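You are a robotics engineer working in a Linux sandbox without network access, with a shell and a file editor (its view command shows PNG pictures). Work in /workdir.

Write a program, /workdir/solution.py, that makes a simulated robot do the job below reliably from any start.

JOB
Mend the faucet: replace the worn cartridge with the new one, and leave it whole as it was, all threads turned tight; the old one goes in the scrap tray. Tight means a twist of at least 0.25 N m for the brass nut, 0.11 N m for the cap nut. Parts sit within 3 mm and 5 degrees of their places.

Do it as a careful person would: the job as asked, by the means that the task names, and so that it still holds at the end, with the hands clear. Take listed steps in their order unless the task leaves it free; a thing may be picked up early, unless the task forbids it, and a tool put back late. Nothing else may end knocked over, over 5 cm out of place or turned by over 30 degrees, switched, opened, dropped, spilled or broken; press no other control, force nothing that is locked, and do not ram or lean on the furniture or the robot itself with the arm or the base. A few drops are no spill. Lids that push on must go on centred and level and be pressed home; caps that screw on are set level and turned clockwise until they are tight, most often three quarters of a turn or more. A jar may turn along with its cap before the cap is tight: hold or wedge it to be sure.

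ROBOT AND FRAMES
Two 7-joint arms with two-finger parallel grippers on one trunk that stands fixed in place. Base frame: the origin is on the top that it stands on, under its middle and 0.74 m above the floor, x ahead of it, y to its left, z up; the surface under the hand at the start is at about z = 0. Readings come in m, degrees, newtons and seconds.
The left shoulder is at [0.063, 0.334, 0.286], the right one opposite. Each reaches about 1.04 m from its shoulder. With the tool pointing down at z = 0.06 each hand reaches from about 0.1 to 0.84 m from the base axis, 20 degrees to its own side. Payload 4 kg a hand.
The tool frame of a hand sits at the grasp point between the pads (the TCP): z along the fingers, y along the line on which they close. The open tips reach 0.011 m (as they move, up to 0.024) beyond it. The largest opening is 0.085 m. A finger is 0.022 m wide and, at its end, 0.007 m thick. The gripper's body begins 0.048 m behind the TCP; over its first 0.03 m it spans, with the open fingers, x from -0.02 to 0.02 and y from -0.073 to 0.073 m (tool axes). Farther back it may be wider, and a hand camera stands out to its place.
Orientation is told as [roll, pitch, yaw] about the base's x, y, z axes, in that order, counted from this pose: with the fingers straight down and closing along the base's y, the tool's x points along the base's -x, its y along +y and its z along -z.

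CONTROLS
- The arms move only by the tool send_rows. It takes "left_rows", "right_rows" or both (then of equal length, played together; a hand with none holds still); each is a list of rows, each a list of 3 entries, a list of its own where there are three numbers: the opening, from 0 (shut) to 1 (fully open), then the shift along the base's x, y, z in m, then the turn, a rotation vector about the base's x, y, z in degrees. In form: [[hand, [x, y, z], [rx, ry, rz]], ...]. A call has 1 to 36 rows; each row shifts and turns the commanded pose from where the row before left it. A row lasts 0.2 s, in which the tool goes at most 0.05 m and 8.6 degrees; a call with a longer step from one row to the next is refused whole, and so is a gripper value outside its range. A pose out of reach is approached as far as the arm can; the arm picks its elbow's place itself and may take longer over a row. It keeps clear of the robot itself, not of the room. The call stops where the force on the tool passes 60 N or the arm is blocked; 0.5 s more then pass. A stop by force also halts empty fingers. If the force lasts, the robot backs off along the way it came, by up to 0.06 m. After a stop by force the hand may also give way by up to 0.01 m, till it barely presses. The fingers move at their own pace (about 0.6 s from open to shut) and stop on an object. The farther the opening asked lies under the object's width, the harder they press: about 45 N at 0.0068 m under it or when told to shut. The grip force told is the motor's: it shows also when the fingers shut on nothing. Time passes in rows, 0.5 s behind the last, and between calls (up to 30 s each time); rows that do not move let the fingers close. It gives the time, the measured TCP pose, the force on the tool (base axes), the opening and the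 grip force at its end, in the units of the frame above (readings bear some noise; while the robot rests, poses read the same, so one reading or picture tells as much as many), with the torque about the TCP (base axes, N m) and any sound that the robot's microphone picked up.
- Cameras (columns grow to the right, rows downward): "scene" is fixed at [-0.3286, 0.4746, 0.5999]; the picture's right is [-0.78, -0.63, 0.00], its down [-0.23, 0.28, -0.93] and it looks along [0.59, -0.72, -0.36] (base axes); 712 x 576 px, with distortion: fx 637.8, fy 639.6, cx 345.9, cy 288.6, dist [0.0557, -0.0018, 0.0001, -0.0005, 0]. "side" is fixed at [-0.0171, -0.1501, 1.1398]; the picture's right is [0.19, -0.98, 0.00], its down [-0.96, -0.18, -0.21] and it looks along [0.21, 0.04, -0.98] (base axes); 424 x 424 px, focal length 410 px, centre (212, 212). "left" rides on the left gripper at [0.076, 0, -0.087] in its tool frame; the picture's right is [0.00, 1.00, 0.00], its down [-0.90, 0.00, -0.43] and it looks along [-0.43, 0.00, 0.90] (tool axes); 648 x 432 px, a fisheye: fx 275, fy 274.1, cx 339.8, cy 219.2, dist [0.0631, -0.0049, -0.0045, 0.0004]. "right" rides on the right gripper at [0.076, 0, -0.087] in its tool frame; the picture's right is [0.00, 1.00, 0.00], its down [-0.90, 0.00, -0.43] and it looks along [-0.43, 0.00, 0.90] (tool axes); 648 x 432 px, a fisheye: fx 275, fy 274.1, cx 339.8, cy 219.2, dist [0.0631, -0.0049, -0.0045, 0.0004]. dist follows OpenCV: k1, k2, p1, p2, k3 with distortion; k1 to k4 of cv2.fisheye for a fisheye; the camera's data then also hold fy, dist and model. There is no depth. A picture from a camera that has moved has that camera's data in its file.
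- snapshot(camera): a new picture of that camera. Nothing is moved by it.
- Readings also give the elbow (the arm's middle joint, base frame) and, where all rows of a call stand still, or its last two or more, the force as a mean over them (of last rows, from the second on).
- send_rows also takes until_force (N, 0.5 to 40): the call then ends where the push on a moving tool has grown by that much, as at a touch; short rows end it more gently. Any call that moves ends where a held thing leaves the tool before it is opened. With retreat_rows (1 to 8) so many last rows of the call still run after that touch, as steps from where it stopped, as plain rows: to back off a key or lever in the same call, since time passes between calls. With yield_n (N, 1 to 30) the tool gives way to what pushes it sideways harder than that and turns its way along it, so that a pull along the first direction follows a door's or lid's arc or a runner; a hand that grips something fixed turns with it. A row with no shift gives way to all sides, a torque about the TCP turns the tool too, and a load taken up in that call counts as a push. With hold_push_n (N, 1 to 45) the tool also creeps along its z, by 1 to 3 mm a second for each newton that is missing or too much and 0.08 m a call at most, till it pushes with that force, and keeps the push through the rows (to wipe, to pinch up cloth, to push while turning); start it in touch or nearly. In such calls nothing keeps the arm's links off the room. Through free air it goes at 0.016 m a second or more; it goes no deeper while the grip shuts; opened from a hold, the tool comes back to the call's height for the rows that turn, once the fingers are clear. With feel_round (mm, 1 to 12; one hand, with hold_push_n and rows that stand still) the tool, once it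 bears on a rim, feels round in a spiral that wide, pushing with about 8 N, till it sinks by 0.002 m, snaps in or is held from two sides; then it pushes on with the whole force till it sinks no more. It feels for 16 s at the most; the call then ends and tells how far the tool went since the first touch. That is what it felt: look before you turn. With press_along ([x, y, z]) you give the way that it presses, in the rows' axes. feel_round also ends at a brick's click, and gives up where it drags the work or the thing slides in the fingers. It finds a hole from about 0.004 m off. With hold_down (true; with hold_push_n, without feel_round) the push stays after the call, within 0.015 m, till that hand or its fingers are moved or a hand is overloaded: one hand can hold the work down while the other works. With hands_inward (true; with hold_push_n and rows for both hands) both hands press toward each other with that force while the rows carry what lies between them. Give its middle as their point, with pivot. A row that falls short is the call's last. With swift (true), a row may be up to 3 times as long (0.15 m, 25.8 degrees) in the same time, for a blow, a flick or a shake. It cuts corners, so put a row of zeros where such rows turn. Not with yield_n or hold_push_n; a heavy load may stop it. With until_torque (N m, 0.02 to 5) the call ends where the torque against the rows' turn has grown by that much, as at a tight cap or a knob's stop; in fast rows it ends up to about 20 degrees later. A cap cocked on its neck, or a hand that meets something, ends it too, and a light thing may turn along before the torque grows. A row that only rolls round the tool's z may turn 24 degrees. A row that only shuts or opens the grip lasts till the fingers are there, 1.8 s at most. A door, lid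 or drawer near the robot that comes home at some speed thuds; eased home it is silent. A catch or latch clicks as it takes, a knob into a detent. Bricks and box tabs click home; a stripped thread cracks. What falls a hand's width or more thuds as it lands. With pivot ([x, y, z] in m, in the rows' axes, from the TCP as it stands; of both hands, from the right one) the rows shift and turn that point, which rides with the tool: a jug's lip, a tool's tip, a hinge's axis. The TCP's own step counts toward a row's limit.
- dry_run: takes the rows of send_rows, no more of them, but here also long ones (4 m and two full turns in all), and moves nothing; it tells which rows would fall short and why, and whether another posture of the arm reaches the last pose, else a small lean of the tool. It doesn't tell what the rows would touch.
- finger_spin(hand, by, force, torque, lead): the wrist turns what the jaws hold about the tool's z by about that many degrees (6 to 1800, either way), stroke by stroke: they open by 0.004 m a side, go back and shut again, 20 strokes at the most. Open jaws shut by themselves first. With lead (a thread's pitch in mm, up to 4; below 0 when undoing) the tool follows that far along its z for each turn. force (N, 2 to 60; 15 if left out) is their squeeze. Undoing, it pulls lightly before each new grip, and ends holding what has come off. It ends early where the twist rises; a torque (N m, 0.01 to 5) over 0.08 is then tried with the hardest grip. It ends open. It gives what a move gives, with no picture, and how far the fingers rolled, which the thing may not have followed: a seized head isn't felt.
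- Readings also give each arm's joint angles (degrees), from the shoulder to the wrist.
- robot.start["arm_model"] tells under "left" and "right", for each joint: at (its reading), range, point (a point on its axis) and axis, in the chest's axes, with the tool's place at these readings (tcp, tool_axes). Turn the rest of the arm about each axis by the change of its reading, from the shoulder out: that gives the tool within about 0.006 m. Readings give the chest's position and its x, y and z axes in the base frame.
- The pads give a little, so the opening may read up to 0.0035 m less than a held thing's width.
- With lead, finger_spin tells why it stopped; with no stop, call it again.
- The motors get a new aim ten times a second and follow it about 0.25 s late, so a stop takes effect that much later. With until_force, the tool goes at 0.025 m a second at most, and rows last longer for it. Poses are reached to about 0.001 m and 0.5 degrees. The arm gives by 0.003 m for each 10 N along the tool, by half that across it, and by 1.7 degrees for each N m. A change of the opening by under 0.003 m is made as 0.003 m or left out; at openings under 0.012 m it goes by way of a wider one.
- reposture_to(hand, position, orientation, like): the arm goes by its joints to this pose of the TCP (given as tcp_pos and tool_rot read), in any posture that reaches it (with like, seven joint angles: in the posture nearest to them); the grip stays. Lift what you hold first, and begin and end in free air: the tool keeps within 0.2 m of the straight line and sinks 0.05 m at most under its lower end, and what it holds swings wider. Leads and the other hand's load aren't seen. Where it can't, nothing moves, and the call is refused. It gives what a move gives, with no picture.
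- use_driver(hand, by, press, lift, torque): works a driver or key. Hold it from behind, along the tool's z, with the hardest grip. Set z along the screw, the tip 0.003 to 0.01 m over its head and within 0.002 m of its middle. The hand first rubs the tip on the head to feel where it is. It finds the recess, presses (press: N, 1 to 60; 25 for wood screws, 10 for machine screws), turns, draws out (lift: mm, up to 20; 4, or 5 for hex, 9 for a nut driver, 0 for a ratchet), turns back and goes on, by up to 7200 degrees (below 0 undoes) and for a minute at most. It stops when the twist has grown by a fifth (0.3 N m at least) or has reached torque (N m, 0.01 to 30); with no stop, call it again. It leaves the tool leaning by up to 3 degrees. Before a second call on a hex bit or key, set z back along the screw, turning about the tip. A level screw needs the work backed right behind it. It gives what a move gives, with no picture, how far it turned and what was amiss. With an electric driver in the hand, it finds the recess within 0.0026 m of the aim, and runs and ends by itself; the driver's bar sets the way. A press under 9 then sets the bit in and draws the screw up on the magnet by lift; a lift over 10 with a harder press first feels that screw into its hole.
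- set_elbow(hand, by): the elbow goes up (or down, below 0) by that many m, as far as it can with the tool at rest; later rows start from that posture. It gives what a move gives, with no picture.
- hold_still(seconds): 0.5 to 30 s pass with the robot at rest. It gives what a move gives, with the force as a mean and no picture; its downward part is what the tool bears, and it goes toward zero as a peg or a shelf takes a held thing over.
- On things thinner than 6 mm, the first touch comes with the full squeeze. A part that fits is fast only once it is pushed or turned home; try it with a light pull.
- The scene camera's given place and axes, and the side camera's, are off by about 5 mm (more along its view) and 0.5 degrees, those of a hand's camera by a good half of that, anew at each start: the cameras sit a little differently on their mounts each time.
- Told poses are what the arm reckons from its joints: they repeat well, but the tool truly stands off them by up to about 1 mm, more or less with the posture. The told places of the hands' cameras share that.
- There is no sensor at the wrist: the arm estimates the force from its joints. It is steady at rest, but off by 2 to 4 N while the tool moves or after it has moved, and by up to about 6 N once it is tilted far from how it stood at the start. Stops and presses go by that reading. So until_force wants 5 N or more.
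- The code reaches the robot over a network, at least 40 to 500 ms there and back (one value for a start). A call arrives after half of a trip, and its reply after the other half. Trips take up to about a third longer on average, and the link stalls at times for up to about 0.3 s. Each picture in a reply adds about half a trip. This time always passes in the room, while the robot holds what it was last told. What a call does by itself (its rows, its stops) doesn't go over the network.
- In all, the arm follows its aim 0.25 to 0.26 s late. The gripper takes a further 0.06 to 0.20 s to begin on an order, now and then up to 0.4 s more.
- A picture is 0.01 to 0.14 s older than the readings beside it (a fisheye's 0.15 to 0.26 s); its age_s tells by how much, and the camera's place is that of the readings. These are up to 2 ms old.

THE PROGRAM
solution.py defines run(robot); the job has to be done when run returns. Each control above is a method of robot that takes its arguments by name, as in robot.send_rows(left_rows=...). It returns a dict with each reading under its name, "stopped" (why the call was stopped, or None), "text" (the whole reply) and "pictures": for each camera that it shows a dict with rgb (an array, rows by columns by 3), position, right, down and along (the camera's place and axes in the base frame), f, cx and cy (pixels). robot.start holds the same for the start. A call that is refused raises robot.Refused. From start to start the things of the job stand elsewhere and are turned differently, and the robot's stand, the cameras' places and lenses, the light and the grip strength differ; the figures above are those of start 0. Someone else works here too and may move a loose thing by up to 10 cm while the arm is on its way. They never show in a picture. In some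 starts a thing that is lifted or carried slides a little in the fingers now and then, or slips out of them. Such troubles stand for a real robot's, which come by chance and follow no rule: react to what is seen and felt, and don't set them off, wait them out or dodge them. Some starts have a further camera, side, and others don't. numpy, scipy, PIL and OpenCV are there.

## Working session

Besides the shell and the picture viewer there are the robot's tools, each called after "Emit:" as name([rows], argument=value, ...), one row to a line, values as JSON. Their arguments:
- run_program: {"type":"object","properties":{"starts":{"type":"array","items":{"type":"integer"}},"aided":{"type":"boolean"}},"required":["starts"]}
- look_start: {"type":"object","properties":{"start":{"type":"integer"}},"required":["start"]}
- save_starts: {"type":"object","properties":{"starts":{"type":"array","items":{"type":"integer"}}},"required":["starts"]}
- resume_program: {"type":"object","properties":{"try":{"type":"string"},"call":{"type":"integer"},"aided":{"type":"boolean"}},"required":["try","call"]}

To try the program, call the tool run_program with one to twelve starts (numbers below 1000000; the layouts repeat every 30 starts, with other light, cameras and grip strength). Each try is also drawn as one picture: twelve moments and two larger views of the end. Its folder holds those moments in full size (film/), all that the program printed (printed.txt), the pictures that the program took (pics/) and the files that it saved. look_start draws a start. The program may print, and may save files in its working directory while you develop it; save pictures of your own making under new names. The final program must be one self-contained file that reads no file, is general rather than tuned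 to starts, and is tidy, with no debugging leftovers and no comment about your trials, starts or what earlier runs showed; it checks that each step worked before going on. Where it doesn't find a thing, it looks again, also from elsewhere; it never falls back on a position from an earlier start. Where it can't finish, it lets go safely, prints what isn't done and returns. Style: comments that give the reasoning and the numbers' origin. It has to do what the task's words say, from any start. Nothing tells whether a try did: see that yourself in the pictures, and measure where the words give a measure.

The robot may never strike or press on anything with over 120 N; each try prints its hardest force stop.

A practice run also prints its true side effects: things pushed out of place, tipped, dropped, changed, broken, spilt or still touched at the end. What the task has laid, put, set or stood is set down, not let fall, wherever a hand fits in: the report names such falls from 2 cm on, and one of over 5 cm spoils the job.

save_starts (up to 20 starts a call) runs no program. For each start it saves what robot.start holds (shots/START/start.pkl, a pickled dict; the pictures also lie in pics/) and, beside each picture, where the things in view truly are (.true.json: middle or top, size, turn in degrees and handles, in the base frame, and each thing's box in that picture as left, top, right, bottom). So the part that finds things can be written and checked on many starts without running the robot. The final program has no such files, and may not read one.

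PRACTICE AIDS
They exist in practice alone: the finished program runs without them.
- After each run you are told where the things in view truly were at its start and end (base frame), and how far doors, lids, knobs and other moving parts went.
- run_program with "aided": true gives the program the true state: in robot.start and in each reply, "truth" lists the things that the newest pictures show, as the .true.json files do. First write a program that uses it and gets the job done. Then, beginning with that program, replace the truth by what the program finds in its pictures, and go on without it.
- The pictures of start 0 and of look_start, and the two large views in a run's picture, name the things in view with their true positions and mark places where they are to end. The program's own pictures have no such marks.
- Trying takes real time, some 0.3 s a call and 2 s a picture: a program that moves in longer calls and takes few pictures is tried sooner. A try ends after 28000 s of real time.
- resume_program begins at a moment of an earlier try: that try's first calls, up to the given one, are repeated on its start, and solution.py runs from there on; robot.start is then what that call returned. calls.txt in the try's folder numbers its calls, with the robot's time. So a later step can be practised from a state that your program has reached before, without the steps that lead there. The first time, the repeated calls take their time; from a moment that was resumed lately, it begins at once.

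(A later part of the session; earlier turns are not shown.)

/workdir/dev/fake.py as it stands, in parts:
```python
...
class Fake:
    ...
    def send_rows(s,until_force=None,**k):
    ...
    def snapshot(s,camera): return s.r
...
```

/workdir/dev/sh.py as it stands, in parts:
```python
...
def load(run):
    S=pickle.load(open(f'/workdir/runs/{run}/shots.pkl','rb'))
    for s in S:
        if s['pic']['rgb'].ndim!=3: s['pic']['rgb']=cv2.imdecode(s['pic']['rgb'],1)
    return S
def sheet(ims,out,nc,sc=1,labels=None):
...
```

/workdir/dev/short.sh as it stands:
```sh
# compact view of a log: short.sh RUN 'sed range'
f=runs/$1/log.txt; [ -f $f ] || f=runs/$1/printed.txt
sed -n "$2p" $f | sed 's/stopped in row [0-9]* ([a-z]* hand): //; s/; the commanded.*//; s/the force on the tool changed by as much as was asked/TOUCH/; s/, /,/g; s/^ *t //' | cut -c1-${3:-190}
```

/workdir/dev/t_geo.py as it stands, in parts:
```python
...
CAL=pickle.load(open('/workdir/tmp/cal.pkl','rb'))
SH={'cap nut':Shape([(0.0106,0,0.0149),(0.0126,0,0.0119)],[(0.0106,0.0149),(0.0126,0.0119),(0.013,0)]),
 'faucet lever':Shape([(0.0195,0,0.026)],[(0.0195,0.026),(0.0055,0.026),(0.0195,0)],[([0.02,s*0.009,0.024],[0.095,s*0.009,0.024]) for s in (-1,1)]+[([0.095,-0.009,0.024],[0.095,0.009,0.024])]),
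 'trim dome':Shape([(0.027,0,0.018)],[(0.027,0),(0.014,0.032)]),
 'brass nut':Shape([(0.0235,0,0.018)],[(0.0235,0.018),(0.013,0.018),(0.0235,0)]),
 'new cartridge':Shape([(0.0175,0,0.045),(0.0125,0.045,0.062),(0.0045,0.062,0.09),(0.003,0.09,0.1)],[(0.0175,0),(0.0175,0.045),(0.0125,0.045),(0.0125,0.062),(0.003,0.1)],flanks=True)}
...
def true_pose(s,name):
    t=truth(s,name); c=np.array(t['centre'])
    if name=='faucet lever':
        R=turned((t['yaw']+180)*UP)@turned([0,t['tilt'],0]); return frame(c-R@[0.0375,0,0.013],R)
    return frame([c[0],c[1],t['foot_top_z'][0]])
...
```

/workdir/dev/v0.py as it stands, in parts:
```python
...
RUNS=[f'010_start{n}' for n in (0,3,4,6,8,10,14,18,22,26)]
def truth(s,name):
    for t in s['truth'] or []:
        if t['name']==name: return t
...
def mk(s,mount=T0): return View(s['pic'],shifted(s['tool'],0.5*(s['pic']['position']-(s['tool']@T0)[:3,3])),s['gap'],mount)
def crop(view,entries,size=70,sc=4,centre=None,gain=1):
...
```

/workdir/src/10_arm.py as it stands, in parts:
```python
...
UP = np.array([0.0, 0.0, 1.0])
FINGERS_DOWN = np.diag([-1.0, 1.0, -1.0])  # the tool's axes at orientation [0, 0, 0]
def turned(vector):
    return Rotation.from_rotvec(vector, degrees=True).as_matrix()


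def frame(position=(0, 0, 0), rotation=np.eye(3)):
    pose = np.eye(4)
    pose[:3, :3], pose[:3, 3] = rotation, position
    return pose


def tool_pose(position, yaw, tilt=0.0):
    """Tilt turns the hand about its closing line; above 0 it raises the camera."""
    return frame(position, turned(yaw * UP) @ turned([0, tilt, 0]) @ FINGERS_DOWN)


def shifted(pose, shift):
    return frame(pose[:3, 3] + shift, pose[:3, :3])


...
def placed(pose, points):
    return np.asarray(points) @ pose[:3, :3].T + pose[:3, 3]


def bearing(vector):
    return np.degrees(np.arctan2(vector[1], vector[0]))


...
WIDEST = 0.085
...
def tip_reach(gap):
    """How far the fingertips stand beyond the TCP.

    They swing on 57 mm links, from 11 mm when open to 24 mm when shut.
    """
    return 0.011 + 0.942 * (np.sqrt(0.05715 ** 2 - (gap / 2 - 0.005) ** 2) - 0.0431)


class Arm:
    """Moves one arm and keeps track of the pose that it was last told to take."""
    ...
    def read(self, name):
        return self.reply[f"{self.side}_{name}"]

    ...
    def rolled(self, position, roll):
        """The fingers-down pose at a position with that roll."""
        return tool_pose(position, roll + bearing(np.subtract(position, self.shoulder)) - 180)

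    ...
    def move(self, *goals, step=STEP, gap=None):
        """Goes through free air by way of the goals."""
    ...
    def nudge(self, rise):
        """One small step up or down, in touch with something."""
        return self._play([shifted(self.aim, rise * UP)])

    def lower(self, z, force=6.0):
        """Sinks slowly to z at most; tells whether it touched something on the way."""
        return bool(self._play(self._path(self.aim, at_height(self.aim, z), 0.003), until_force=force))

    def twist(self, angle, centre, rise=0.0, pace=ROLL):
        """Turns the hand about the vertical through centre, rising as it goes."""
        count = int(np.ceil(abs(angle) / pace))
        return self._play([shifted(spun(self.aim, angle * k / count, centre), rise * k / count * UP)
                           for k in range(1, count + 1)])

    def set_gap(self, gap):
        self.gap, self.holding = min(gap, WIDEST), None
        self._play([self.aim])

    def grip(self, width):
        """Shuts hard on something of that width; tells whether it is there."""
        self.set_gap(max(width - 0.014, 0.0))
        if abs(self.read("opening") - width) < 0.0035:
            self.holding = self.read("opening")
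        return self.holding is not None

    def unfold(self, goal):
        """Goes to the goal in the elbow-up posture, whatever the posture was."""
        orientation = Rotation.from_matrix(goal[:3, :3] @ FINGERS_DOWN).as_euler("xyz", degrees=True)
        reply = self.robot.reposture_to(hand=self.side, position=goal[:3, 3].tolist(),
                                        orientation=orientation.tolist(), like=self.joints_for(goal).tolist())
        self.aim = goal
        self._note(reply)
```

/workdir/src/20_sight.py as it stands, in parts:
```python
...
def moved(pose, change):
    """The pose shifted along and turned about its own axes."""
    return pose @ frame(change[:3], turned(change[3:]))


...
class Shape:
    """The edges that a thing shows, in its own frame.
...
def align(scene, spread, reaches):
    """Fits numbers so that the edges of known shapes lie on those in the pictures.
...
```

View /workdir/tmp/a.png

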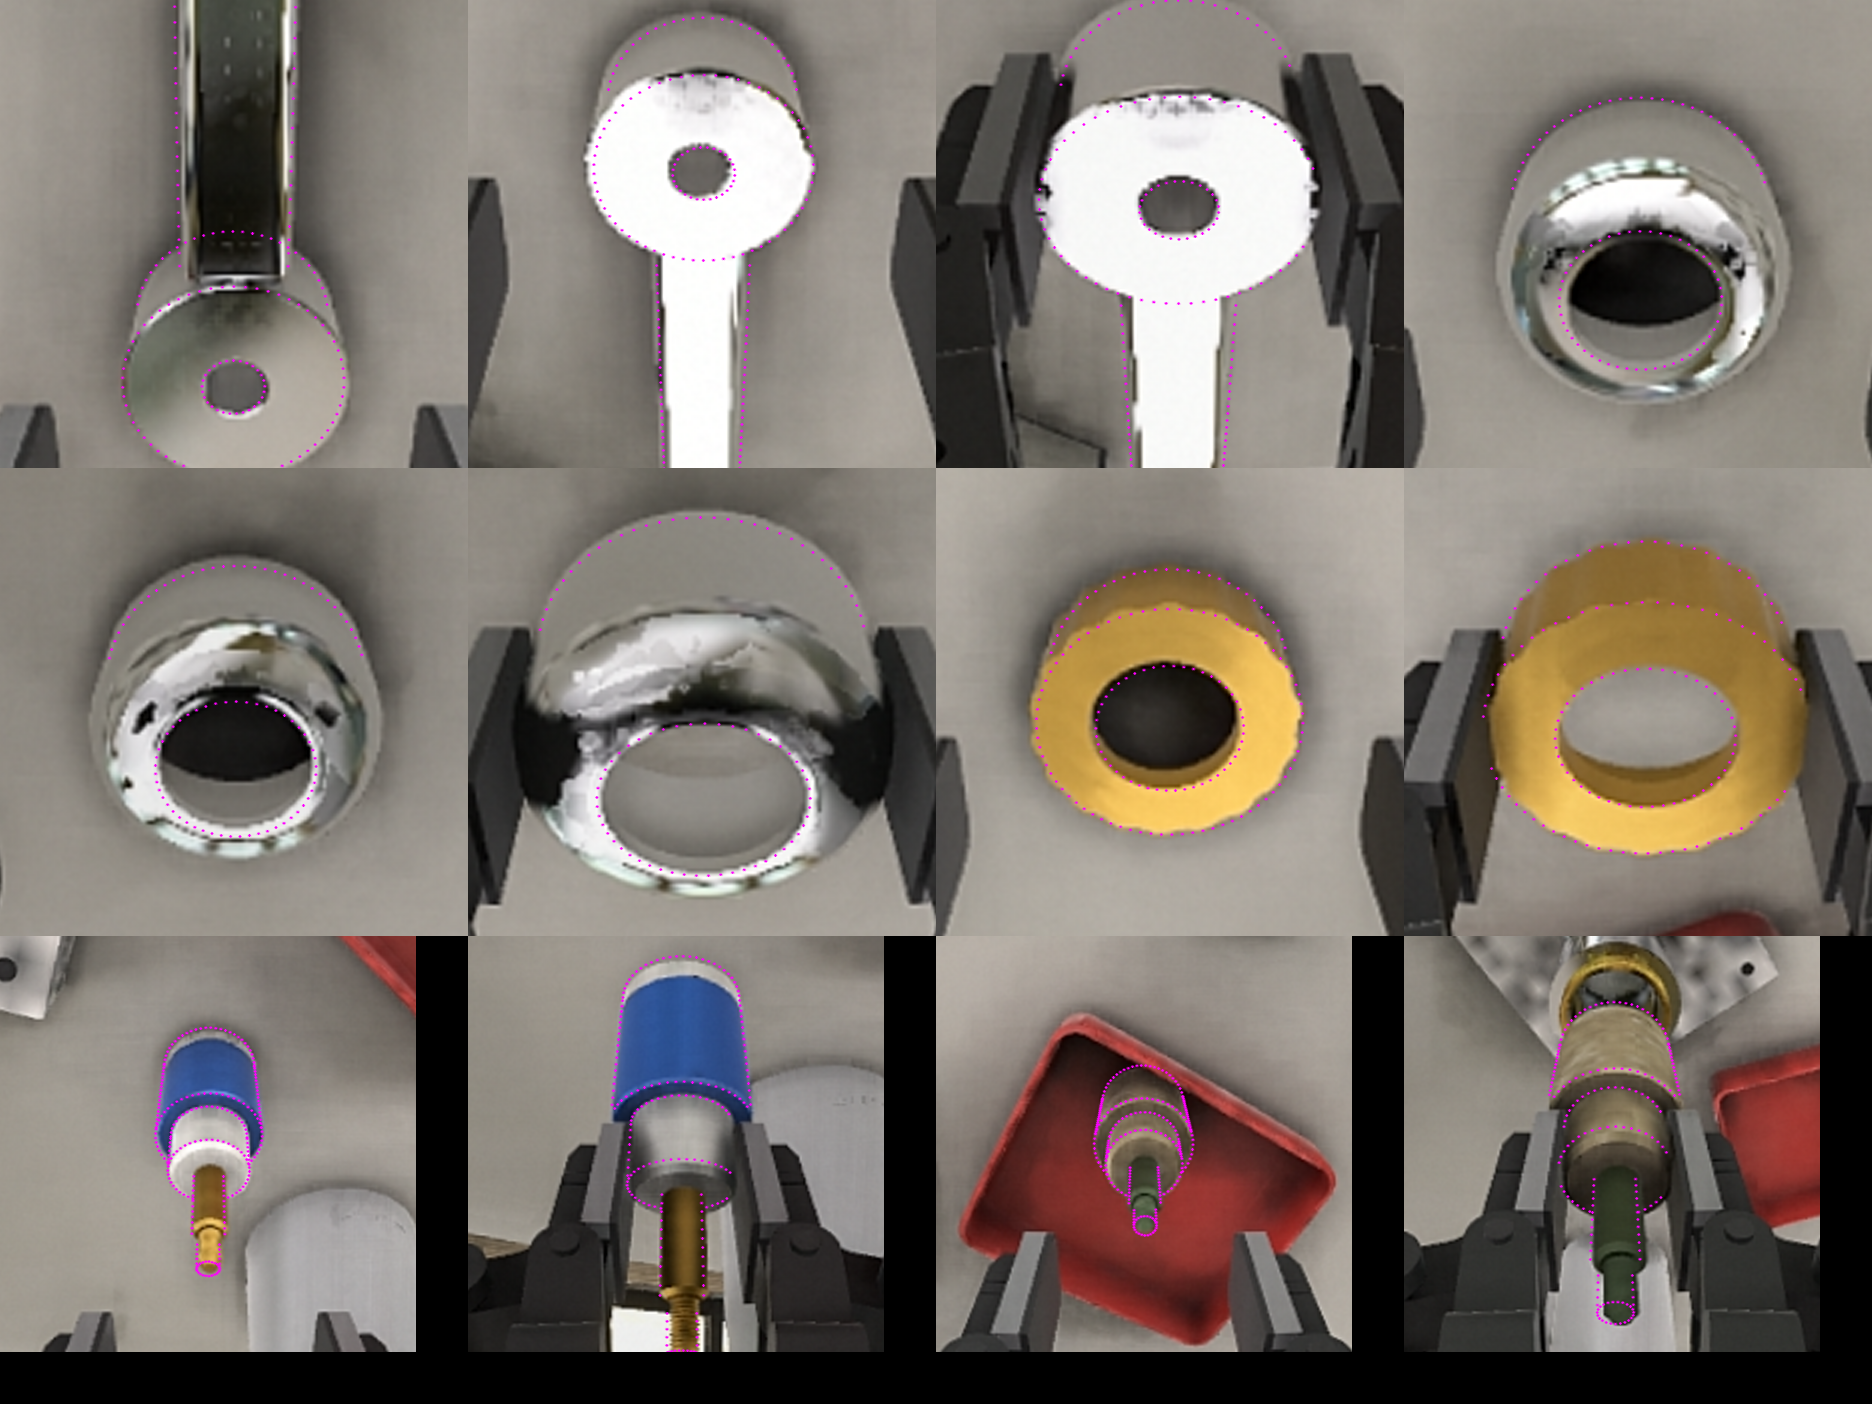

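```bash
cd /workdir; cat > dev/t_geo2.py <<'E'
exec(open('/workdir/dev/t_geo.py').read().split("if __name__")[0])
SH['trim dome']=Shape([(0.027,0,0.018)],[(0.0274,0),(0.0135,0.032)])
SH['faucet lever']=Shape([(0.0195,0,0.026)],[(0.0195,0.026),(0.0055,0.026),(0.0198,0)],[([0.024,s*0.007,0.022],[0.092,s*0.007,0.022]) for s in (-1,1)])
SH['new cartridge']=Shape([(0.0173,0,0.045),(0.012,0.045,0.062),(0.005,0.062,0.089),(0.0035,0.089,0.1)],[(0.0173,0.007),(0.0173,0.045),(0.012,0.045),(0.012,0.062),(0.005,0.062),(0.005,0.089),(0.0173,0)],flanks=True)
SH['worn cartridge']=copy.deepcopy(SH['new cartridge'])
DATA={run:load(run) for run in RUNS}
def views_of(name,tags):
    out=[]
    for run in RUNS:
        for i,s in enumerate(DATA[run]):
            if s.get('part')==name and s['tag'] in tags and truth(s,name) and truth(s,name)['tilt']<1: out.append([mk(s,CAL[run][0]),true_pose(s,name),s['tag']])
    return out
def ringfit(vps,R,z,drums,sz):
    sh=Shape(drums=drums,rings=[(R,z)])
    n,share=align(lambda n:[(v,sh,P@frame([0,0,n[1]])@np.diag([1+n[0]/R,1+n[0]/R,1,1])) for v,P in vps],[0.001,sz],(2,1.5,1.5))
    return R+n[0],z+n[1],np.mean(share)
for name,sh in SH.items():
    V=views_of(name,('parked','near','held','low'))
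    for it in range(3):
        vps=[];D=[]
        for v,P,tag in V:
            n,share=align(lambda n:[(v,sh,moved(P,n))],[.0007,.0007,.0004 if tag in('held','low') else 1e-5,.1,.1,1],(3,2,1.5))
            vps.append((v,moved(P,n))); D.append(np.r_[v.tool[:3,:3].T@P[:3,:3]@n[:3]*1000,share])
        rings=[]
        for R,z in sh.rings:
            r=ringfit(vps,R,z,[(d[0]-0.0003,d[1],d[2]-0.0005) for d in sh.drums],1e-6 if z==0 else 0.001); rings.append(r)
        sh.rings=[(r[0],r[1] if abs(r[1])>1e-5 else 0) for r in rings]
    print(name,len(V),'tool-frame dev',np.mean(D,0),np.std(D,0)); print('   ',*[np.array(r)*[1000,1000,1] for r in rings])
    if name=='faucet lever':
        for x0,x1 in ((0.024,0.05),(0.05,0.092)):
          for w in (0.007,0.009):
            L=[Shape(lines=[([x0,s*w,0.022],[x1,s*w,0.022])]) for s in (-1,1)]
            n,share=align(lambda n:[(v,l,P@frame([0,s*n[0],0])) for v,P in vps for l,s in zip(L,(-1,1))],[0.001],(2,1.5,1.5)); print('    handle',x0,(w+n)*1000,np.mean(share))
E
python dev/t_geo2.py
```

```text
cap nut 24 tool-frame dev [ 0.26 -0.21  0.01  0.74] [0.53 0.44 0.09 0.05]
    [10.62 14.71  0.71] [12.7  11.91  0.79] [13.25  0.    0.68]
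faucet lever 24 tool-frame dev [ 0.22 -0.06  0.    0.69] [0.54 0.51 0.13 0.09]
    [19.61 26.12  0.75] [ 5.62 25.99  0.62] [20.08  0.    0.66]
    handle 0.024 [6.9] 0.6606303389946168
    handle 0.024 [8.6] 0.6090377042578026
    handle 0.05 [7.01] 0.6984127568957561
    handle 0.05 [8.57] 0.5723105007018416
trim dome 34 tool-frame dev [-0.09  0.12 -0.06  0.78] [0.5  0.38 0.11 0.12]
    [27.41 -0.    0.83] [13.33 32.23  0.73]
brass nut 31 tool-frame dev [ 0.5  -0.15  0.02  0.72] [0.51 0.48 0.14 0.13]
    [23.57 17.82  0.71] [13.09 17.96  0.8 ] [23.66 -0.    0.6 ]
new cartridge 16 tool-frame dev [-0.41  0.03  0.09  0.73] [0.48 0.37 0.28 0.04]
    [16.98  6.71  0.91] [16.83 43.72  0.85] [12.83 43.82  0.84] [12.67 61.92  0.63] [ 4.7  63.59  0.9 ] [ 4.18 87.77  0.72] [17.23  0.    0.72]
worn cartridge 12 tool-frame dev [-0.02  0.11 -0.02  0.67] [0.5  0.43 0.07 0.09]
    [18.12  3.33  0.79] [17.09 45.38  0.72] [12.86 44.75  0.72] [12.74 61.82  0.64] [ 4.58 62.78  0.79] [ 4.36 88.34  0.66] [17.46  0.    0.81]
```

```bash
cd /workdir; cat > dev/t_geo3.py <<'E'
exec(open('/workdir/dev/t_geo.py').read().split("if __name__")[0])
DATA={run:load(run) for run in RUNS}
vps=[]
for run in RUNS:
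    mount,ax=CAL[run]
    for i in range(7,11): vps.append((mk(DATA[run][i],mount),shifted(ax,0.163*UP)))
for x0,x1 in ((0.024,0.045),(0.045,0.07),(0.07,0.092)):
  for w,z in ((0.007,0.024),(0.007,0.021),(0.0085,0.022)):
    L=[Shape(lines=[([x0,s*w,z],[x1,s*w,z])]) for s in (-1,1)]
    n,share=align(lambda n:[(v,l,P@frame([0,s*n[0],n[1]])) for v,P in vps for l,s in zip(L,(-1,1))],[0.001,0.002],(4,3,2,1.5,1.5)); print('    handle',x0,(n+[w,z])*1000,np.mean(share).round(2))
L=Shape(lines=[([0.095,-0.007,0.023],[0.095,0.007,0.023])])
n,share=align(lambda n:[(v,L,P@frame([n[0],0,n[1]])) for v,P in vps],[0.002,0.002],(4,3,2,1.5,1.5)); print('end',(n+[0.095,0.023])*1000,np.mean(share))
ims=[]
for k in (13,15,5,6):
    v,P=vps[k]; ims.append(crop(v,[(SH['faucet lever'],P)],size=110,sc=2))
sheet(ims,'/workdir/tmp/a.png',4)
E
python dev/t_geo3.py
```

```text
    handle 0.024 [ 7.45 23.36] 0.47
    handle 0.024 [ 7.44 23.31] 0.47
    handle 0.024 [ 8.45 21.59] 0.56
    handle 0.045 [ 6.93 23.1 ] 0.5
    handle 0.045 [ 7.36 21.69] 0.5
    handle 0.045 [ 7.89 21.76] 0.51
    handle 0.07 [ 7.64 22.22] 0.42
    handle 0.07 [ 7.6  21.45] 0.41
    handle 0.07 [ 7.66 22.14] 0.42
end [94.77 22.83] 0.32715553369373085
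```

View /workdir/tmp/a.png

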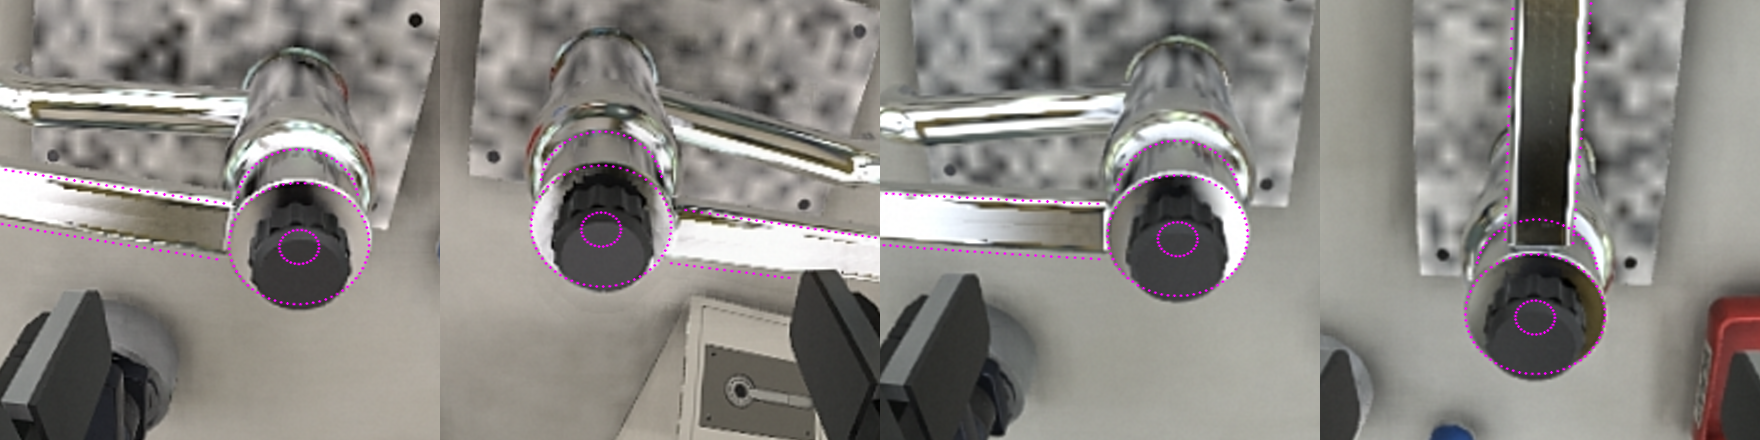

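```bash
cd /workdir; cat > dev/shapes.py <<'E'
SH={'cap nut':Shape([(0.0105,0,0.0147),(0.0125,0,0.0118)],[(0.0106,0.0148),(0.0127,0.0119),(0.0132,0)]),
 'faucet lever':Shape([(0.0195,0,0.026)],[(0.0196,0.0261),(0.0056,0.026),(0.02,0)],[([0.024,s*0.0076,0.0225],[0.094,s*0.0076,0.0225]) for s in (-1,1)]+[([0.095,-0.007,0.0225],[0.095,0.007,0.0225])]),
 'trim dome':Shape([(0.027,0,0.018)],[(0.0274,0),(0.0133,0.0322)]),
 'brass nut':Shape([(0.0235,0,0.0178)],[(0.0236,0.0178),(0.0131,0.018),(0.0237,0)]),
 'new cartridge':Shape([(0.0172,0,0.044),(0.0126,0.044,0.062),(0.0049,0.062,0.088),(0.0034,0.088,0.099)],[(0.0172,0),(0.0171,0.0068),(0.017,0.044),(0.0127,0.044),(0.0126,0.062)],flanks=True)}
SH['worn cartridge']=Shape(SH['new cartridge'].drums,[(0.0173,0),(0.0171,0.0445),(0.0127,0.0445),(0.0126,0.062)],flanks=True)
PINCH={'cap nut':0.008,'faucet lever':0.013,'trim dome':0.012,'brass nut':0.009,'new cartridge':0.056,'worn cartridge':0.056}
E
cat > dev/t_hand.py <<'E'
exec(open('/workdir/dev/t_geo.py').read().split("if __name__")[0]); exec(open('/workdir/dev/shapes.py').read())
def inhand(v,name,held,spread=(.002,.002,4,3)):
    pin=placed(held,PINCH[name]*UP)
    def pose(n): return frame(pin+[n[0],0,n[1]],turned([0,n[2],0]))@frame(-pin)@held@frame([0,0,0],turned([0,0,n[3]]))
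    n,share=align(lambda n:[(v,SH[name],v.tool@pose(n))],spread,(6,4,2.5,1.5,1.5))
    return n*[1000,1000,1,1],share[0]
if __name__=='__main__':
 for name in SH:
  print(name)
  for run in RUNS:
    S=load(run); mount,ax=CAL[run]
    for a,b in (('lifted','low'),('held','over')):
        A=[s for s in S if s.get('part')==name and s['tag']==a]; B=[s for s in S if s.get('part')==name and s['tag']==b]
        if not A or not B or not truth(A[0],name): continue
        va,vb=mk(A[0],mount),mk(B[0],mount)
        held=np.linalg.inv(va.tool)@true_pose(A[0],name); held[1,3]=0
        if name=='faucet lever': held[:3,:3]=FINGERS_DOWN@turned(round(bearing((FINGERS_DOWN@held[:3,:3])[:,0])/180)*180*UP)
        na,sa=inhand(va,name,held); nb,sb=inhand(vb,name,held)
        if np.abs(nb-na).max()>0.45 or np.abs(na[:2]).max()>1.1 or abs(na[2])>1.2 or min(sa,sb)<0.5: print('  ',run[9:],a,na,'%.2f'%sa,'diff',nb-na,'%.2f'%sb,'tilt',truth(A[0],name)['tilt'],(truth(B[0],name) or {}).get('tilt'))
        ALL=globals().setdefault('ALL',{}); ALL.setdefault(name,[]).append(np.r_[na,nb-na])
  A=np.array(ALL[name]); print('   median',np.median(A,0),'mad',1.48*np.median(np.abs(A-np.median(A,0)),0),len(A))
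E
python dev/t_hand.py
```

```text
cap nut
   3 lifted [-0.7   0.88 -0.05  0.  ] 0.74 diff [ 0.36 -0.47  0.13 -0.  ] 0.72 tilt 0 0
   4 lifted [ 0.08  0.1  -0.54 -0.  ] 0.70 diff [ 0.26 -0.38 -0.58  0.  ] 0.67 tilt 0 0
   10 held [ 0.76 -0.39 -0.55 -0.  ] 0.78 diff [-0.63  0.73 -0.55  0.  ] 0.79 tilt 0 0
   14 lifted [-1.09  0.02 -0.5   0.  ] 0.64 diff [ 0.38 -0.52  0.38 -0.  ] 0.65 tilt 1 1
   26 lifted [-0.56  0.41 -0.43  0.  ] 0.67 diff [ 0.41 -0.62  0.68 -0.  ] 0.71 tilt 0 0
   median [-0.06  0.16 -0.5   0.    0.08 -0.12  0.16 -0.  ] mad [0.48 0.3  0.43 0.   0.14 0.27 0.27 0.  ] 14
faucet lever
   0 lifted [-0.05  0.31  0.63 -0.19] 0.68 diff [-0.46  0.16 -0.95  0.63] 0.68 tilt 0 0
   3 lifted [-0.48  0.44  0.15  0.65] 0.70 diff [ 0.02 -0.18 -0.41 -0.78] 0.69 tilt 0 0
   4 lifted [ 0.64 -0.17  0.99 -0.2 ] 0.61 diff [-0.82  0.29 -1.86  0.51] 0.55 tilt 0 0
   6 lifted [-0.86 -0.1  -0.2   0.55] 0.73 diff [ 0.36 -0.32  0.27 -0.67] 0.75 tilt 0 0
   6 held [ 1.1  -0.39 -0.09 -0.44] 0.69 diff [-0.15  0.15 -0.31 -0.67] 0.75 tilt 0 0
   8 lifted [-0.45  1.26  0.14 -0.12] 0.67 diff [ 0.45  0.07 -3.92  0.16] 0.75 tilt 0 4
   10 lifted [0.22 0.44 0.09 0.56] 0.73 diff [ 0.32 -0.19 -2.24 -0.74] 0.74 tilt 0 0
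   10 held [-0.18  0.03 -0.45 -0.14] 0.72 diff [-0.13 -0.01 -0.23 -0.46] 0.70 tilt 0 0
   14 lifted [-0.49 -0.3   0.79 -0.2 ] 0.67 diff [ 0.08 -0.39 -1.01  0.42] 0.55 tilt 0 0
   14 held [ 1.1   0.65  0.13 -0.51] 0.57 diff [ 0.15 -0.07  3.79 -3.29] 0.60 tilt 1 3
   18 lifted [-1.01  0.46  0.28  0.2 ] 0.74 diff [-0.5   0.69 -3.17 -0.1 ] 0.68 tilt 0 0
   22 lifted [-1.22  2.4   0.69 -0.36] 0.66 diff [ 0.32 -0.54 -0.15  0.36] 0.68 tilt 0 0
   22 held [-0.19  1.95 -0.29 -0.85] 0.72 diff [-0.11  0.05 -0.06  0.75] 0.76 tilt 11 1
   26 lifted [-0.09  0.54  0.33 -0.37] 0.53 diff [ 0.16 -0.43 -0.7   0.87] 0.56 tilt 0 0
   26 held [ 0.7  -1.38 -0.78 -0.69] 0.60 diff [-0.46  0.52 -0.26 -0.96] 0.65 tilt 10 1
   median [-0.18  0.44  0.14 -0.2   0.02 -0.01 -0.41 -0.1 ] mad [0.58 0.79 0.51 0.36 0.45 0.27 0.8  0.9 ] 15
trim dome
   0 lifted [ 0.41 -1.21 -0.73  0.  ] 0.64 diff [ 0.15 -0.24 -0.23 -0.  ] 0.81 tilt 0 0
   4 lifted [ 0.85 -1.52 -1.28  0.  ] 0.62 diff [ 0.09 -0.12  0.26 -0.  ] 0.84 tilt 0 0
   14 lifted [-0.24 -0.77 -0.95  0.  ] 0.56 diff [ 0.19 -0.14  0.63 -0.  ] 0.67 tilt 0 0
   14 held [ 1.41 -1.12 -0.56  0.  ] 0.56 diff [-0.05  0.08  0.09  0.  ] 0.62 tilt 0 0
   22 lifted [-0.31  0.72 -0.83 -0.  ] 0.71 diff [ 0.28 -0.88 -0.53  0.  ] 0.73 tilt 0 0
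   22 held [-0.05  1.28 -0.04 -0.  ] 0.81 diff [-0.24  0.22 -0.36 -0.  ] 0.76 tilt 0 0
   26 lifted [ 0.83 -0.93 -0.65 -0.  ] 0.62 diff [ 0.07 -0.4  -0.47  0.  ] 0.83 tilt 0 0
   26 held [ 0.06 -1.17 -0.57  0.  ] 0.73 diff [-0.23  0.25  0.05  0.  ] 0.72 tilt 0 0
   median [ 0.15 -0.82 -0.63 -0.   -0.01 -0.1  -0.04 -0.  ] mad [0.52 0.54 0.36 0.   0.13 0.18 0.25 0.  ] 16
brass nut
   0 lifted [ 0.62  0.14 -0.56  0.  ] 0.74 diff [ 0.39 -0.48  0.81 -0.  ] 0.69 tilt 1 1
   3 lifted [-0.13 -0.04 -1.01  0.  ] 0.77 diff [ 0.18 -0.25  0.73 -0.  ] 0.79 tilt 0 0
   4 lifted [ 0.77  0.31 -1.47  0.  ] 0.74 diff [ 0.4  -0.66  0.69 -0.  ] 0.79 tilt 0 0
   4 held [ 0.63 -0.27 -0.33 -0.  ] 0.60 diff [ 0.02  0.1  -1.43  0.  ] 0.71 tilt 0 0
   6 lifted [ 0.25  0.16 -1.49  0.  ] 0.79 diff [ 0.18 -0.24  0.5  -0.  ] 0.80 tilt 0 0
   10 held [-0.15  0.1  -1.34 -0.  ] 0.85 diff [ 0.29 -0.28  0.23  0.  ] 0.80 tilt 0 0
   14 lifted [-0.03 -0.63 -1.44  0.  ] 0.71 diff [ 0.09 -0.22  0.71  0.  ] 0.60 tilt 1 1
   14 held [ 0.32  0.43 -0.97 -0.  ] 0.64 diff [ 0.33  2.74 -0.04 -0.  ] 0.70 tilt 0 0
   18 lifted [ 0.19  0.8  -1.46  0.  ] 0.73 diff [-0.08  0.03  0.38 -0.  ] 0.76 tilt 0 0
   22 lifted [ 0.15  1.47 -0.59  0.  ] 0.78 diff [ 0.08 -0.16  0.53  0.  ] 0.87 tilt 0 0
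   22 held [-0.04  1.35 -1.24  0.  ] 0.74 diff [-0.14  0.22  0.02 -0.  ] 0.76 tilt 0 0
   26 lifted [-0.13  0.41 -1.37  0.  ] 0.74 diff [ 0.18 -0.32  1.17 -0.  ] 0.75 tilt 0 0
   26 held [ 0.58 -0.26 -0.87 -0.  ] 0.67 diff [-0.07  0.09 -0.61  0.  ] 0.73 tilt 0 0
   median [ 0.16  0.19 -1.16  0.    0.08 -0.06  0.31 -0.  ] mad [0.4  0.35 0.42 0.   0.23 0.27 0.49 0.  ] 16
new cartridge
   4 held [ 0.58 -0.63 -0.8   0.  ] 0.48 diff [-0.17  0.21  0.65 -0.  ] 0.51 tilt 1 1
   6 held [ 0.1  -1.74 -1.02  0.  ] 0.81 diff [-0.07  0.14  0.24 -0.  ] 0.82 tilt 0 0
   14 held [-0.43  0.53  0.24  0.  ] 0.73 diff [-0.31  0.57  0.37  0.  ] 0.75 tilt 0 0
   18 held [-0.17 -0.99 -0.35 -0.  ] 0.51 diff [-0.02  0.06  0.02  0.  ] 0.48 tilt 0 1
   22 held [-0.89  0.54 -1.16  0.  ] 0.76 diff [ 0.4  -0.75 -0.22 -0.  ] 0.80 tilt 0 0
   median [-0.17  0.   -0.35  0.   -0.07  0.14  0.18 -0.  ] mad [0.4  0.79 0.66 0.   0.15 0.12 0.21 0.  ] 9
worn cartridge
   0 lifted [-0.03  1.    0.33  0.  ] 0.64 diff [ 0.61 -1.15 -0.22 -0.  ] 0.59 tilt 0 1
   4 lifted [-0.12  0.06  1.43  0.  ] 0.47 diff [ 0.16 -0.09 -1.35 -0.  ] 0.56 tilt 1 1
   10 lifted [-0.34  0.44  0.13  0.  ] 0.66 diff [ 0.6  -1.13 -0.25 -0.  ] 0.66 tilt 0 0
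   14 lifted [-0.22  0.33  0.33 -0.  ] 0.70 diff [ 0.73 -1.35 -0.34 -0.  ] 0.69 tilt 0 0
   18 lifted [-0.64  0.69  0.37 -0.  ] 0.72 diff [ 0.27 -2.7  -5.03 -0.  ] 0.62 tilt 0 5
   22 lifted [-0.76  1.7   0.32  0.  ] 0.69 diff [ 0.78 -1.46 -0.58 -0.  ] 0.62 tilt 0 0
   median [-0.3   0.33  0.33  0.    0.27 -1.13 -0.26 -0.  ] mad [0.4  0.4  0.06 0.   0.36 1.23 0.17 0.  ] 9
```

```bash
cd /workdir; python - <<'E'
import re,pickle
for run in ('010_start22','010_start6'):
    print(run); out=[]
    last=None
    for l in open(f'runs/{run}/printed.txt'):
        m=re.search(r' j \[(.*?)\]',l)
        if m and ' r [' in l: last=m.group(1).replace(', ',',')
        if 'snap' in l and 'heard' not in l: out.append(' '.join(l.split()[2:4])+':'+str(last))
    print(' | '.join(out[5:]))
s=pickle.load(open('shots/0/start.pkl','rb')); print(s['arm_model']['right']['range'])
E
bash dev/short.sh 010_start22 '30,52' 400 | sed 's/ e .* j / j /' | cut -c1-100
```

```text
010_start22
cal None:54,21,-9,94,4,65,-138 | cal None:17,44,-79,93,44,81,-86 | cal None:17,60,-99,93,59,96,-9 | cal None:22,72,-115,93,69,112,72 | cal None:17,44,-91,80,45,98,19 | on cap:35,25,-37,92,16,68,-158 | lifted cap:17,56,-96,91,56,94,92 | low cap:-17,70,-83,129,78,72,61 | parked cap:-17,67,-85,129,75,72,62 | on faucet:20,37,-69,91,35,77,-3 | lifted faucet:20,37,-68,91,35,77,-3 | low faucet:50,59,-57,97,58,59,-8 | parked faucet:49,57,-59,96,55,61,-6 | on trim:22,33,-61,91,30,73,-28 | lifted trim:23,33,-60,92,29,73,-27 | low trim:-4,44,-38,114,45,37,-34 | parked trim:-6,41,-42,113,41,42,-30 | on brass:41,24,-28,92,12,68,-154 | lifted brass:17,53,-92,91,53,91,95 | low brass:1,64,-77,130,77,64,65 | parked brass:0,61,-79,129,73,64,68 | on worn:26,31,-54,91,26,72,-24 | lifted worn:25,31,-56,91,27,72,-25 | low worn:13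,44,-41,100,36,51,-29 | parked worn:11,39,-44,96,31,58,-25 | high new:-1,4,-51,127,-26,70,-47 | near new:12,24,-46,137,-19,40,-52 | held new:15,32,-44,140,-15,30,-54 | over new:12,30,-39,96,-15,63,-80 | done new:12,29,-38,96,-16,63,-79 | high brass:19,7,-31,113,4,61,-102 | near brass:32,30,-20,130,25,24,-123 | held brass:33,30,-19,130,25,23,-123 | over brass:17,47,-84,91,47,85,100 | done brass:109,44,88,94,-44,86,-95 | high trim:75,43,94,101,-43,84,-95 | near trim:67,57,77,116,-63,66,-81 | held trim:67,58,75,116,-65,64,-80 | over trim:108,44,89,94,-45,86,-95 | unpressed trim:107,48,85,100,-49,80,-93 | done trim:109,44,88,95,-44,85,-96 | high faucet:121,41,72,85,-39,82,-108 | near faucet:108,47,44,98,-40,52,-107 | high faucet:120,37,54,80,-21,84,-126 | near faucet:108,46,29,92,-17,56,-133 | held faucet:107,46,27,93,-16,55,-134 | over faucet:88,23,39,94,-15,68,-135 | unpressed faucet:88,25,39,96,-17,65,-133 | done faucet:88,23,40,94,-16,68,-135 | high cap:75,6,50,115,-5,62,-133 | near cap:55,31,33,131,-38,27,-101 | held cap:55,31,33,131,-38,27,-101 | over cap:55,21,-7,93,3,66,140 | done cap:107,38,79,95,-38,79,-101
010_start6
cal None:53,2,-2,119,0,59,-135 | cal None:49,2,-6,119,0,59,-45 | cal None:45,2,-10,119,1,59,44 | cal None:41,2,-14,119,1,59,134 | cal None:39,-3,-14,105,0,78,61 | on cap:41,1,-13,118,0,61,-143 | lifted cap:-8,47,-110,116,44,86,83 | low cap:-19,70,-82,122,77,73,71 | parked cap:-20,68,-83,121,74,73,72 | on faucet:-19,20,-91,116,23,65,8 | lifted faucet:-19,20,-91,116,22,66,9 | low faucet:-29,42,-46,127,57,36,-20 | parked faucet:-32,39,-50,126,51,39,-15 | on trim:-18,12,-82,116,14,62,-16 | lifted trim:-18,12,-82,116,14,62,-16 | low trim:46,61,-48,79,48,61,-32 | parked trim:46,59,-49,78,46,64,-30 | on brass:26,2,-28,118,1,61,-143 | lifted brass:-14,35,-102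,116,36,75,96 | low brass:-62,60,-73,130,75,59,71 | parked brass:-64,58,-76,129,71,60,74 | on worn:-8,6,-66,117,6,61,-6 | lifted worn:-8,5,-65,117,5,61,-5 | low worn:-14,19,-31,142,25,24,-28 | parked worn:-26,9,-41,136,10,37,-13 | high new:-20,0,-53,125,-6,79,-11 | near new:-8,21,-53,136,8,53,-32 | held new:-2,28,-48,139,14,44,-38 | over new:5,27,-54,101,7,81,-42 | done new:6,26,-53,101,6,81,-41 | high brass:-41,6,-26,112,3,62,-36 | near brass:-30,30,-17,130,21,23,-54 | held brass:-30,30,-16,130,21,23,-53 | over brass:-19,20,-91,117,22,65,116 | done brass:145,9,103,120,-10,62,-123 | high trim:95,46,58,65,-37,87,-115 | near trim:96,57,52,80,-47,66,-107 | held trim:95,58,51,80,-47,64,-107 | over trim:141,14,103,120,-15,64,-111 | unpressed trim:125,16,86,126,-20,54,-107 | done trim:143,13,104,120,-14,64,-112 | high faucet:69,20,85,113,-22,67,-115 | near faucet:42,38,56,128,-51,40,-90 | held faucet:41,38,54,129,-53,39,-89 | over faucet:141,14,103,120,-15,64,-121 | unpressed faucet:135,14,96,123,-16,59,-120 | done faucet:142,14,105,120,-16,64,-120 | high cap:85,24,80,108,-25,69,-116 | near cap:64,42,55,124,-53,43,-93 | held cap:64,41,55,124,-52,43,-93 | over cap:76,0,22,119,0,61,143 | done cap:60,1,6,119,0,61,-139
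[[-175.0, 175.0], [-126.0, 126.0], [-175.0, 175.0], [2.0, 145.0], [-175.0, 175.0], [-117.0, 117.0], [-175.0, 175.0]]
58.9 r [0.2754,0.0502,0.2173] j [17,54,-90,94,55,88,93] 
60.0 r [0.2759,0.0505,0.2178] j [17,54,-90,94,55,88,93] 
64.5 r [0.2753,0.0505,0.2173] j [108,44,84,98,-44,80,-99] 
65.6 r [0.2749,0.0509,0.2176] j [108,44,84,97,-44,80,-100] 
70.0 r [0.2758,0.0505,0.2181] j [17,59,-96,94,59,93,90] 
71.0 r [0.2758,0.0506,0.2182] j [17,59,-96,94,59,93,90] 
75.5 r [0.2756,0.0504,0.2183] j [108,44,84,97,-44,80,-99] 
76.6 r [0.2751,0.05,0.2185] j [108,43,84,98,-44,80,-100] 
81.0 r [0.2759,0.0505,0.2203] j [17,58,-95,94,58,92,91] 
81.8 r [0.2758,0.0508,0.2229] j [17,58,-95,94,58,92,91] 
83.8 r [0.2761,0.0506,0.2424] j [17,56,-96,91,56,94,92] 
84.8 r [0.2759,0.0505,0.2465] j [17,56,-96,91,56,94,92] 
  snap 13 lifted cap nut [0.275,0.05,0.227] -25.0 0 [0.219,0.235]
  best clear 0.033 tilt 0 roll 139 [ 31.  33.   0. 131.   0.  15. 139.]
88.0 r [0.3308,-0.1698,0.0391] j [-17,70,-83,129,78,72,61] 
  snap 14 low cap nut [0.33,-0.169,0.02] -58.0 1 [0.012,0.027]
90.1 r [0.3308,-0.1697,0.0271] j [-16,71,-81,130,80,71,60] TOUCH
  touched True 0.0015
91.0 r [0.3308,-0.1697,0.027] j [-16,71,-81,130,80,71,60] 
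92.2 r [0.3303,-0.1699,0.0535] j [-17,67,-85,129,75,72,62] 
  snap 15 parked cap nut [0.33,-0.17,0.008] -58.0 0 [0.0,0.015]
94.1 r [0.3308,-0.1694,0.2453] j [-26,52,-108,112,48,90,77] 
OFF faucet lever
```

```bash
cd /workdir; grep -n "finger_spin\|feel_round\|set_elbow\|until_torque" dev/e*.py dev/lib0.py | cut -c1-220; grep -h -i -A1 "spin" runs/00[3-9]*/printed.txt | cut -c1-420 | head -14; grep -h -B1 -A0 finger_spin runs/00[3-9]*/calls.txt | head -24 | tr '\n' ';'
```

```text
dev/e6.py:16:            roll(a,-300,dz=-pitch*300/360,tag='screw',until_torque=0.4)
dev/e6.py:19:                roll(a,-60,dz=-pitch*60/360,tag='slow',step=6,until_torque=0.25)
dev/lib0.py:46:    s.last=s.r.finger_spin(hand=s.h,**k); s.show(tag); s.extra(); s.op=s.last[s.h+'_opening']/0.085
spin t 85.2 p [0.3245, -0.0994, 0.217] r [-0.3, -0.1, 89.7] F [0.5, 1.2, -1.8] T [-0.21, -0.01, -0.32] op 0.0408 g 0.1 j7 175.4 
     | fingers rolled: -360.0
--
spin t 153.2 p [0.3247, -0.0994, 0.2242] r [-0.2, -0.1, 90.0] F [0.8, -0.1, -2.0] T [-0.23, -0.03, -0.16] op 0.0269 g 46.2 j7 169.3 it has come off its thread and is still held
     | fingers rolled: -720.0
--
spin t 164.2 p [0.325, -0.0988, 0.153] r [-0.1, 0.2, -81.0] F [0.0, 0.0, 1.5] T [-0.01, 0.04, 0.02] op 0.0709 g 0.1 j7 111.3 the twist at the wrist rose to the torque asked for
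     | fingers rolled: 22.0
--
spin t 27.3 p [0.3247, -0.0998, 0.215] r [-0.2, 0.1, -49.1] F [0.8, -0.7, -1.1] T [0.09, 0.26, -0.19] op 0.0405 g 0.0 j7 75.9 the twist at the wrist rose to the torque asked for
     | fingers rolled: 49.0
--
spin t 39.2 p [0.3248, -0.0998, 0.215] r [-0.2, 0.1, -53.4] F [0.0, -0.6, -2.2] T [-0.05, 0.0, -0.03] op 0.0396 g 0.0 j7 72.2 the twist at the wrist rose to the torque asked for
     | fingers rolled: 2.0
27 48.2 s snapshot;28 85.2 s finger_spin;--;27 48.2 s snapshot;28 85.2 s finger_spin;29 153.2 s finger_spin;--;27 48.2 s snapshot;28 85.2 s finger_spin;--;27 48.2 s snapshot;28 85.2 s finger_spin;--;27 48.2 s snapshot;28 85.2 s finger_spin;--;107 151.9 s send_rows;108 164.2 s finger_spin;--;7 13.5 s snapshot;8 27.3 s finger_spin;9 27.4 s snapshot;10 39.2 s finger_spin;
```

```bash
cd /workdir; cat > dev/e8.py <<'E'

LOG=open('log.txt','w')
def log(*a): print(*a,file=LOG,flush=True)
_n=Arm._note
def _note(s,r):
    h=s.side; e=(np.array(r[h+'_tcp_pos'])-s.aim[:3,3])*1000
    log('t',r['t'],r[h+'_tcp_pos'],'e',np.round(e,1).tolist(),r[h+'_tool_rot'],'F',r[h+'_wrist_force'],'Tz',r[h+'_torque'][2],'op',r[h+'_opening'],'g',r[h+'_grasp_force'],'j',np.round(r[h+'_joint angles']).astype(int).tolist(),r['stopped'] or '',*[l for l in r['text'].splitlines() if 'heard' in l or 'short' in l])
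    return _n(s,r)
Arm._note=_note
def run(robot):
    a=Arm(robot,'right'); o=Arm(robot,'left')
    o.unfold(o.rolled([0.30,0.50,0.42],0))
    a.unfold(tool_pose([0.33,-0.12,0.34],180)); r=robot.snapshot(camera='right'); log(list(r.keys())); log(r['right_tcp_pos'] if 'right_tcp_pos' in r else None)
    T={t['name']:t for t in robot.start['truth']+r['truth']}
    ax=np.array(T['trim dome']['centre'][:2]); k=int(abs(robot.start['right_tcp_pos'][0])*1e4)%4
    a.move(a.rolled([*ax,0.3],0),a.rolled([*ax,0.245],0))
    for amp in (75,90,105):
        log('AMP',amp)
        for r in (amp,-amp,amp,-amp): a.move(a.rolled([*ax,0.245],r))
    a.move(a.rolled([*ax,0.245],0))
    log('ELBOW'); r=robot.set_elbow(hand='right',by=0.3); a._note(r); log(r['text'][:700])
    a.move(a.rolled([*ax,0.245],-85),gap=0.04)
    g=a.rolled([*ax,0.191+tip_reach(0.027)],-85); a.move(g,step=0.02); a.grip(0.027)
    for n in range(7):
        a.twist(170,ax,0.00047)
        if n<6: a.set_gap(0.039); a.twist(-170,ax); a.grip(0.027)
    a.move(shifted(a.aim,0.02*UP),step=0.004)
    for off in ([0.0015,0],[0,0.0025],[-0.002,-0.002],[0,0]):
        log('OFFSET',off)
        a.move(shifted(a.rolled([*ax,g[2,3]+0.018],85),[*off,0]),step=0.01)
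        t=a.lower(g[2,3]-0.002); log('touch at',a.pose[2,3]-g[2,3])
        if any(off):
            r=robot.send_rows(right_rows=[[a.gap/WIDEST,[0,0,0],[0,0,0]]]*2,hold_push_n=10,feel_round=4); a._note(r); log(r['text'][-600:])
            a.aim=a.pose; log('felt to',np.round((a.pose-g)[:3,3]*1000,1))
            a.move(shifted(a.aim,0.012*UP),step=0.004)
    a.nudge(-0.001)
    for n in range(6):
        a.twist(-170,ax,-0.00047); a.set_gap(0.039); a.twist(170,ax); a.grip(0.027)
    for n in range(10):
        a.twist(-15,ax); log('   at',1020+15*n+15,[t['yaw'] for t in a.reply['truth'] if t['name']=='cap nut'])
    a.set_gap(0.039); a.move(shifted(a.aim,0.03*UP))
    print('done')
E
cat src/10_arm.py dev/e8.py > solution.py
```

```text
(no output)
```

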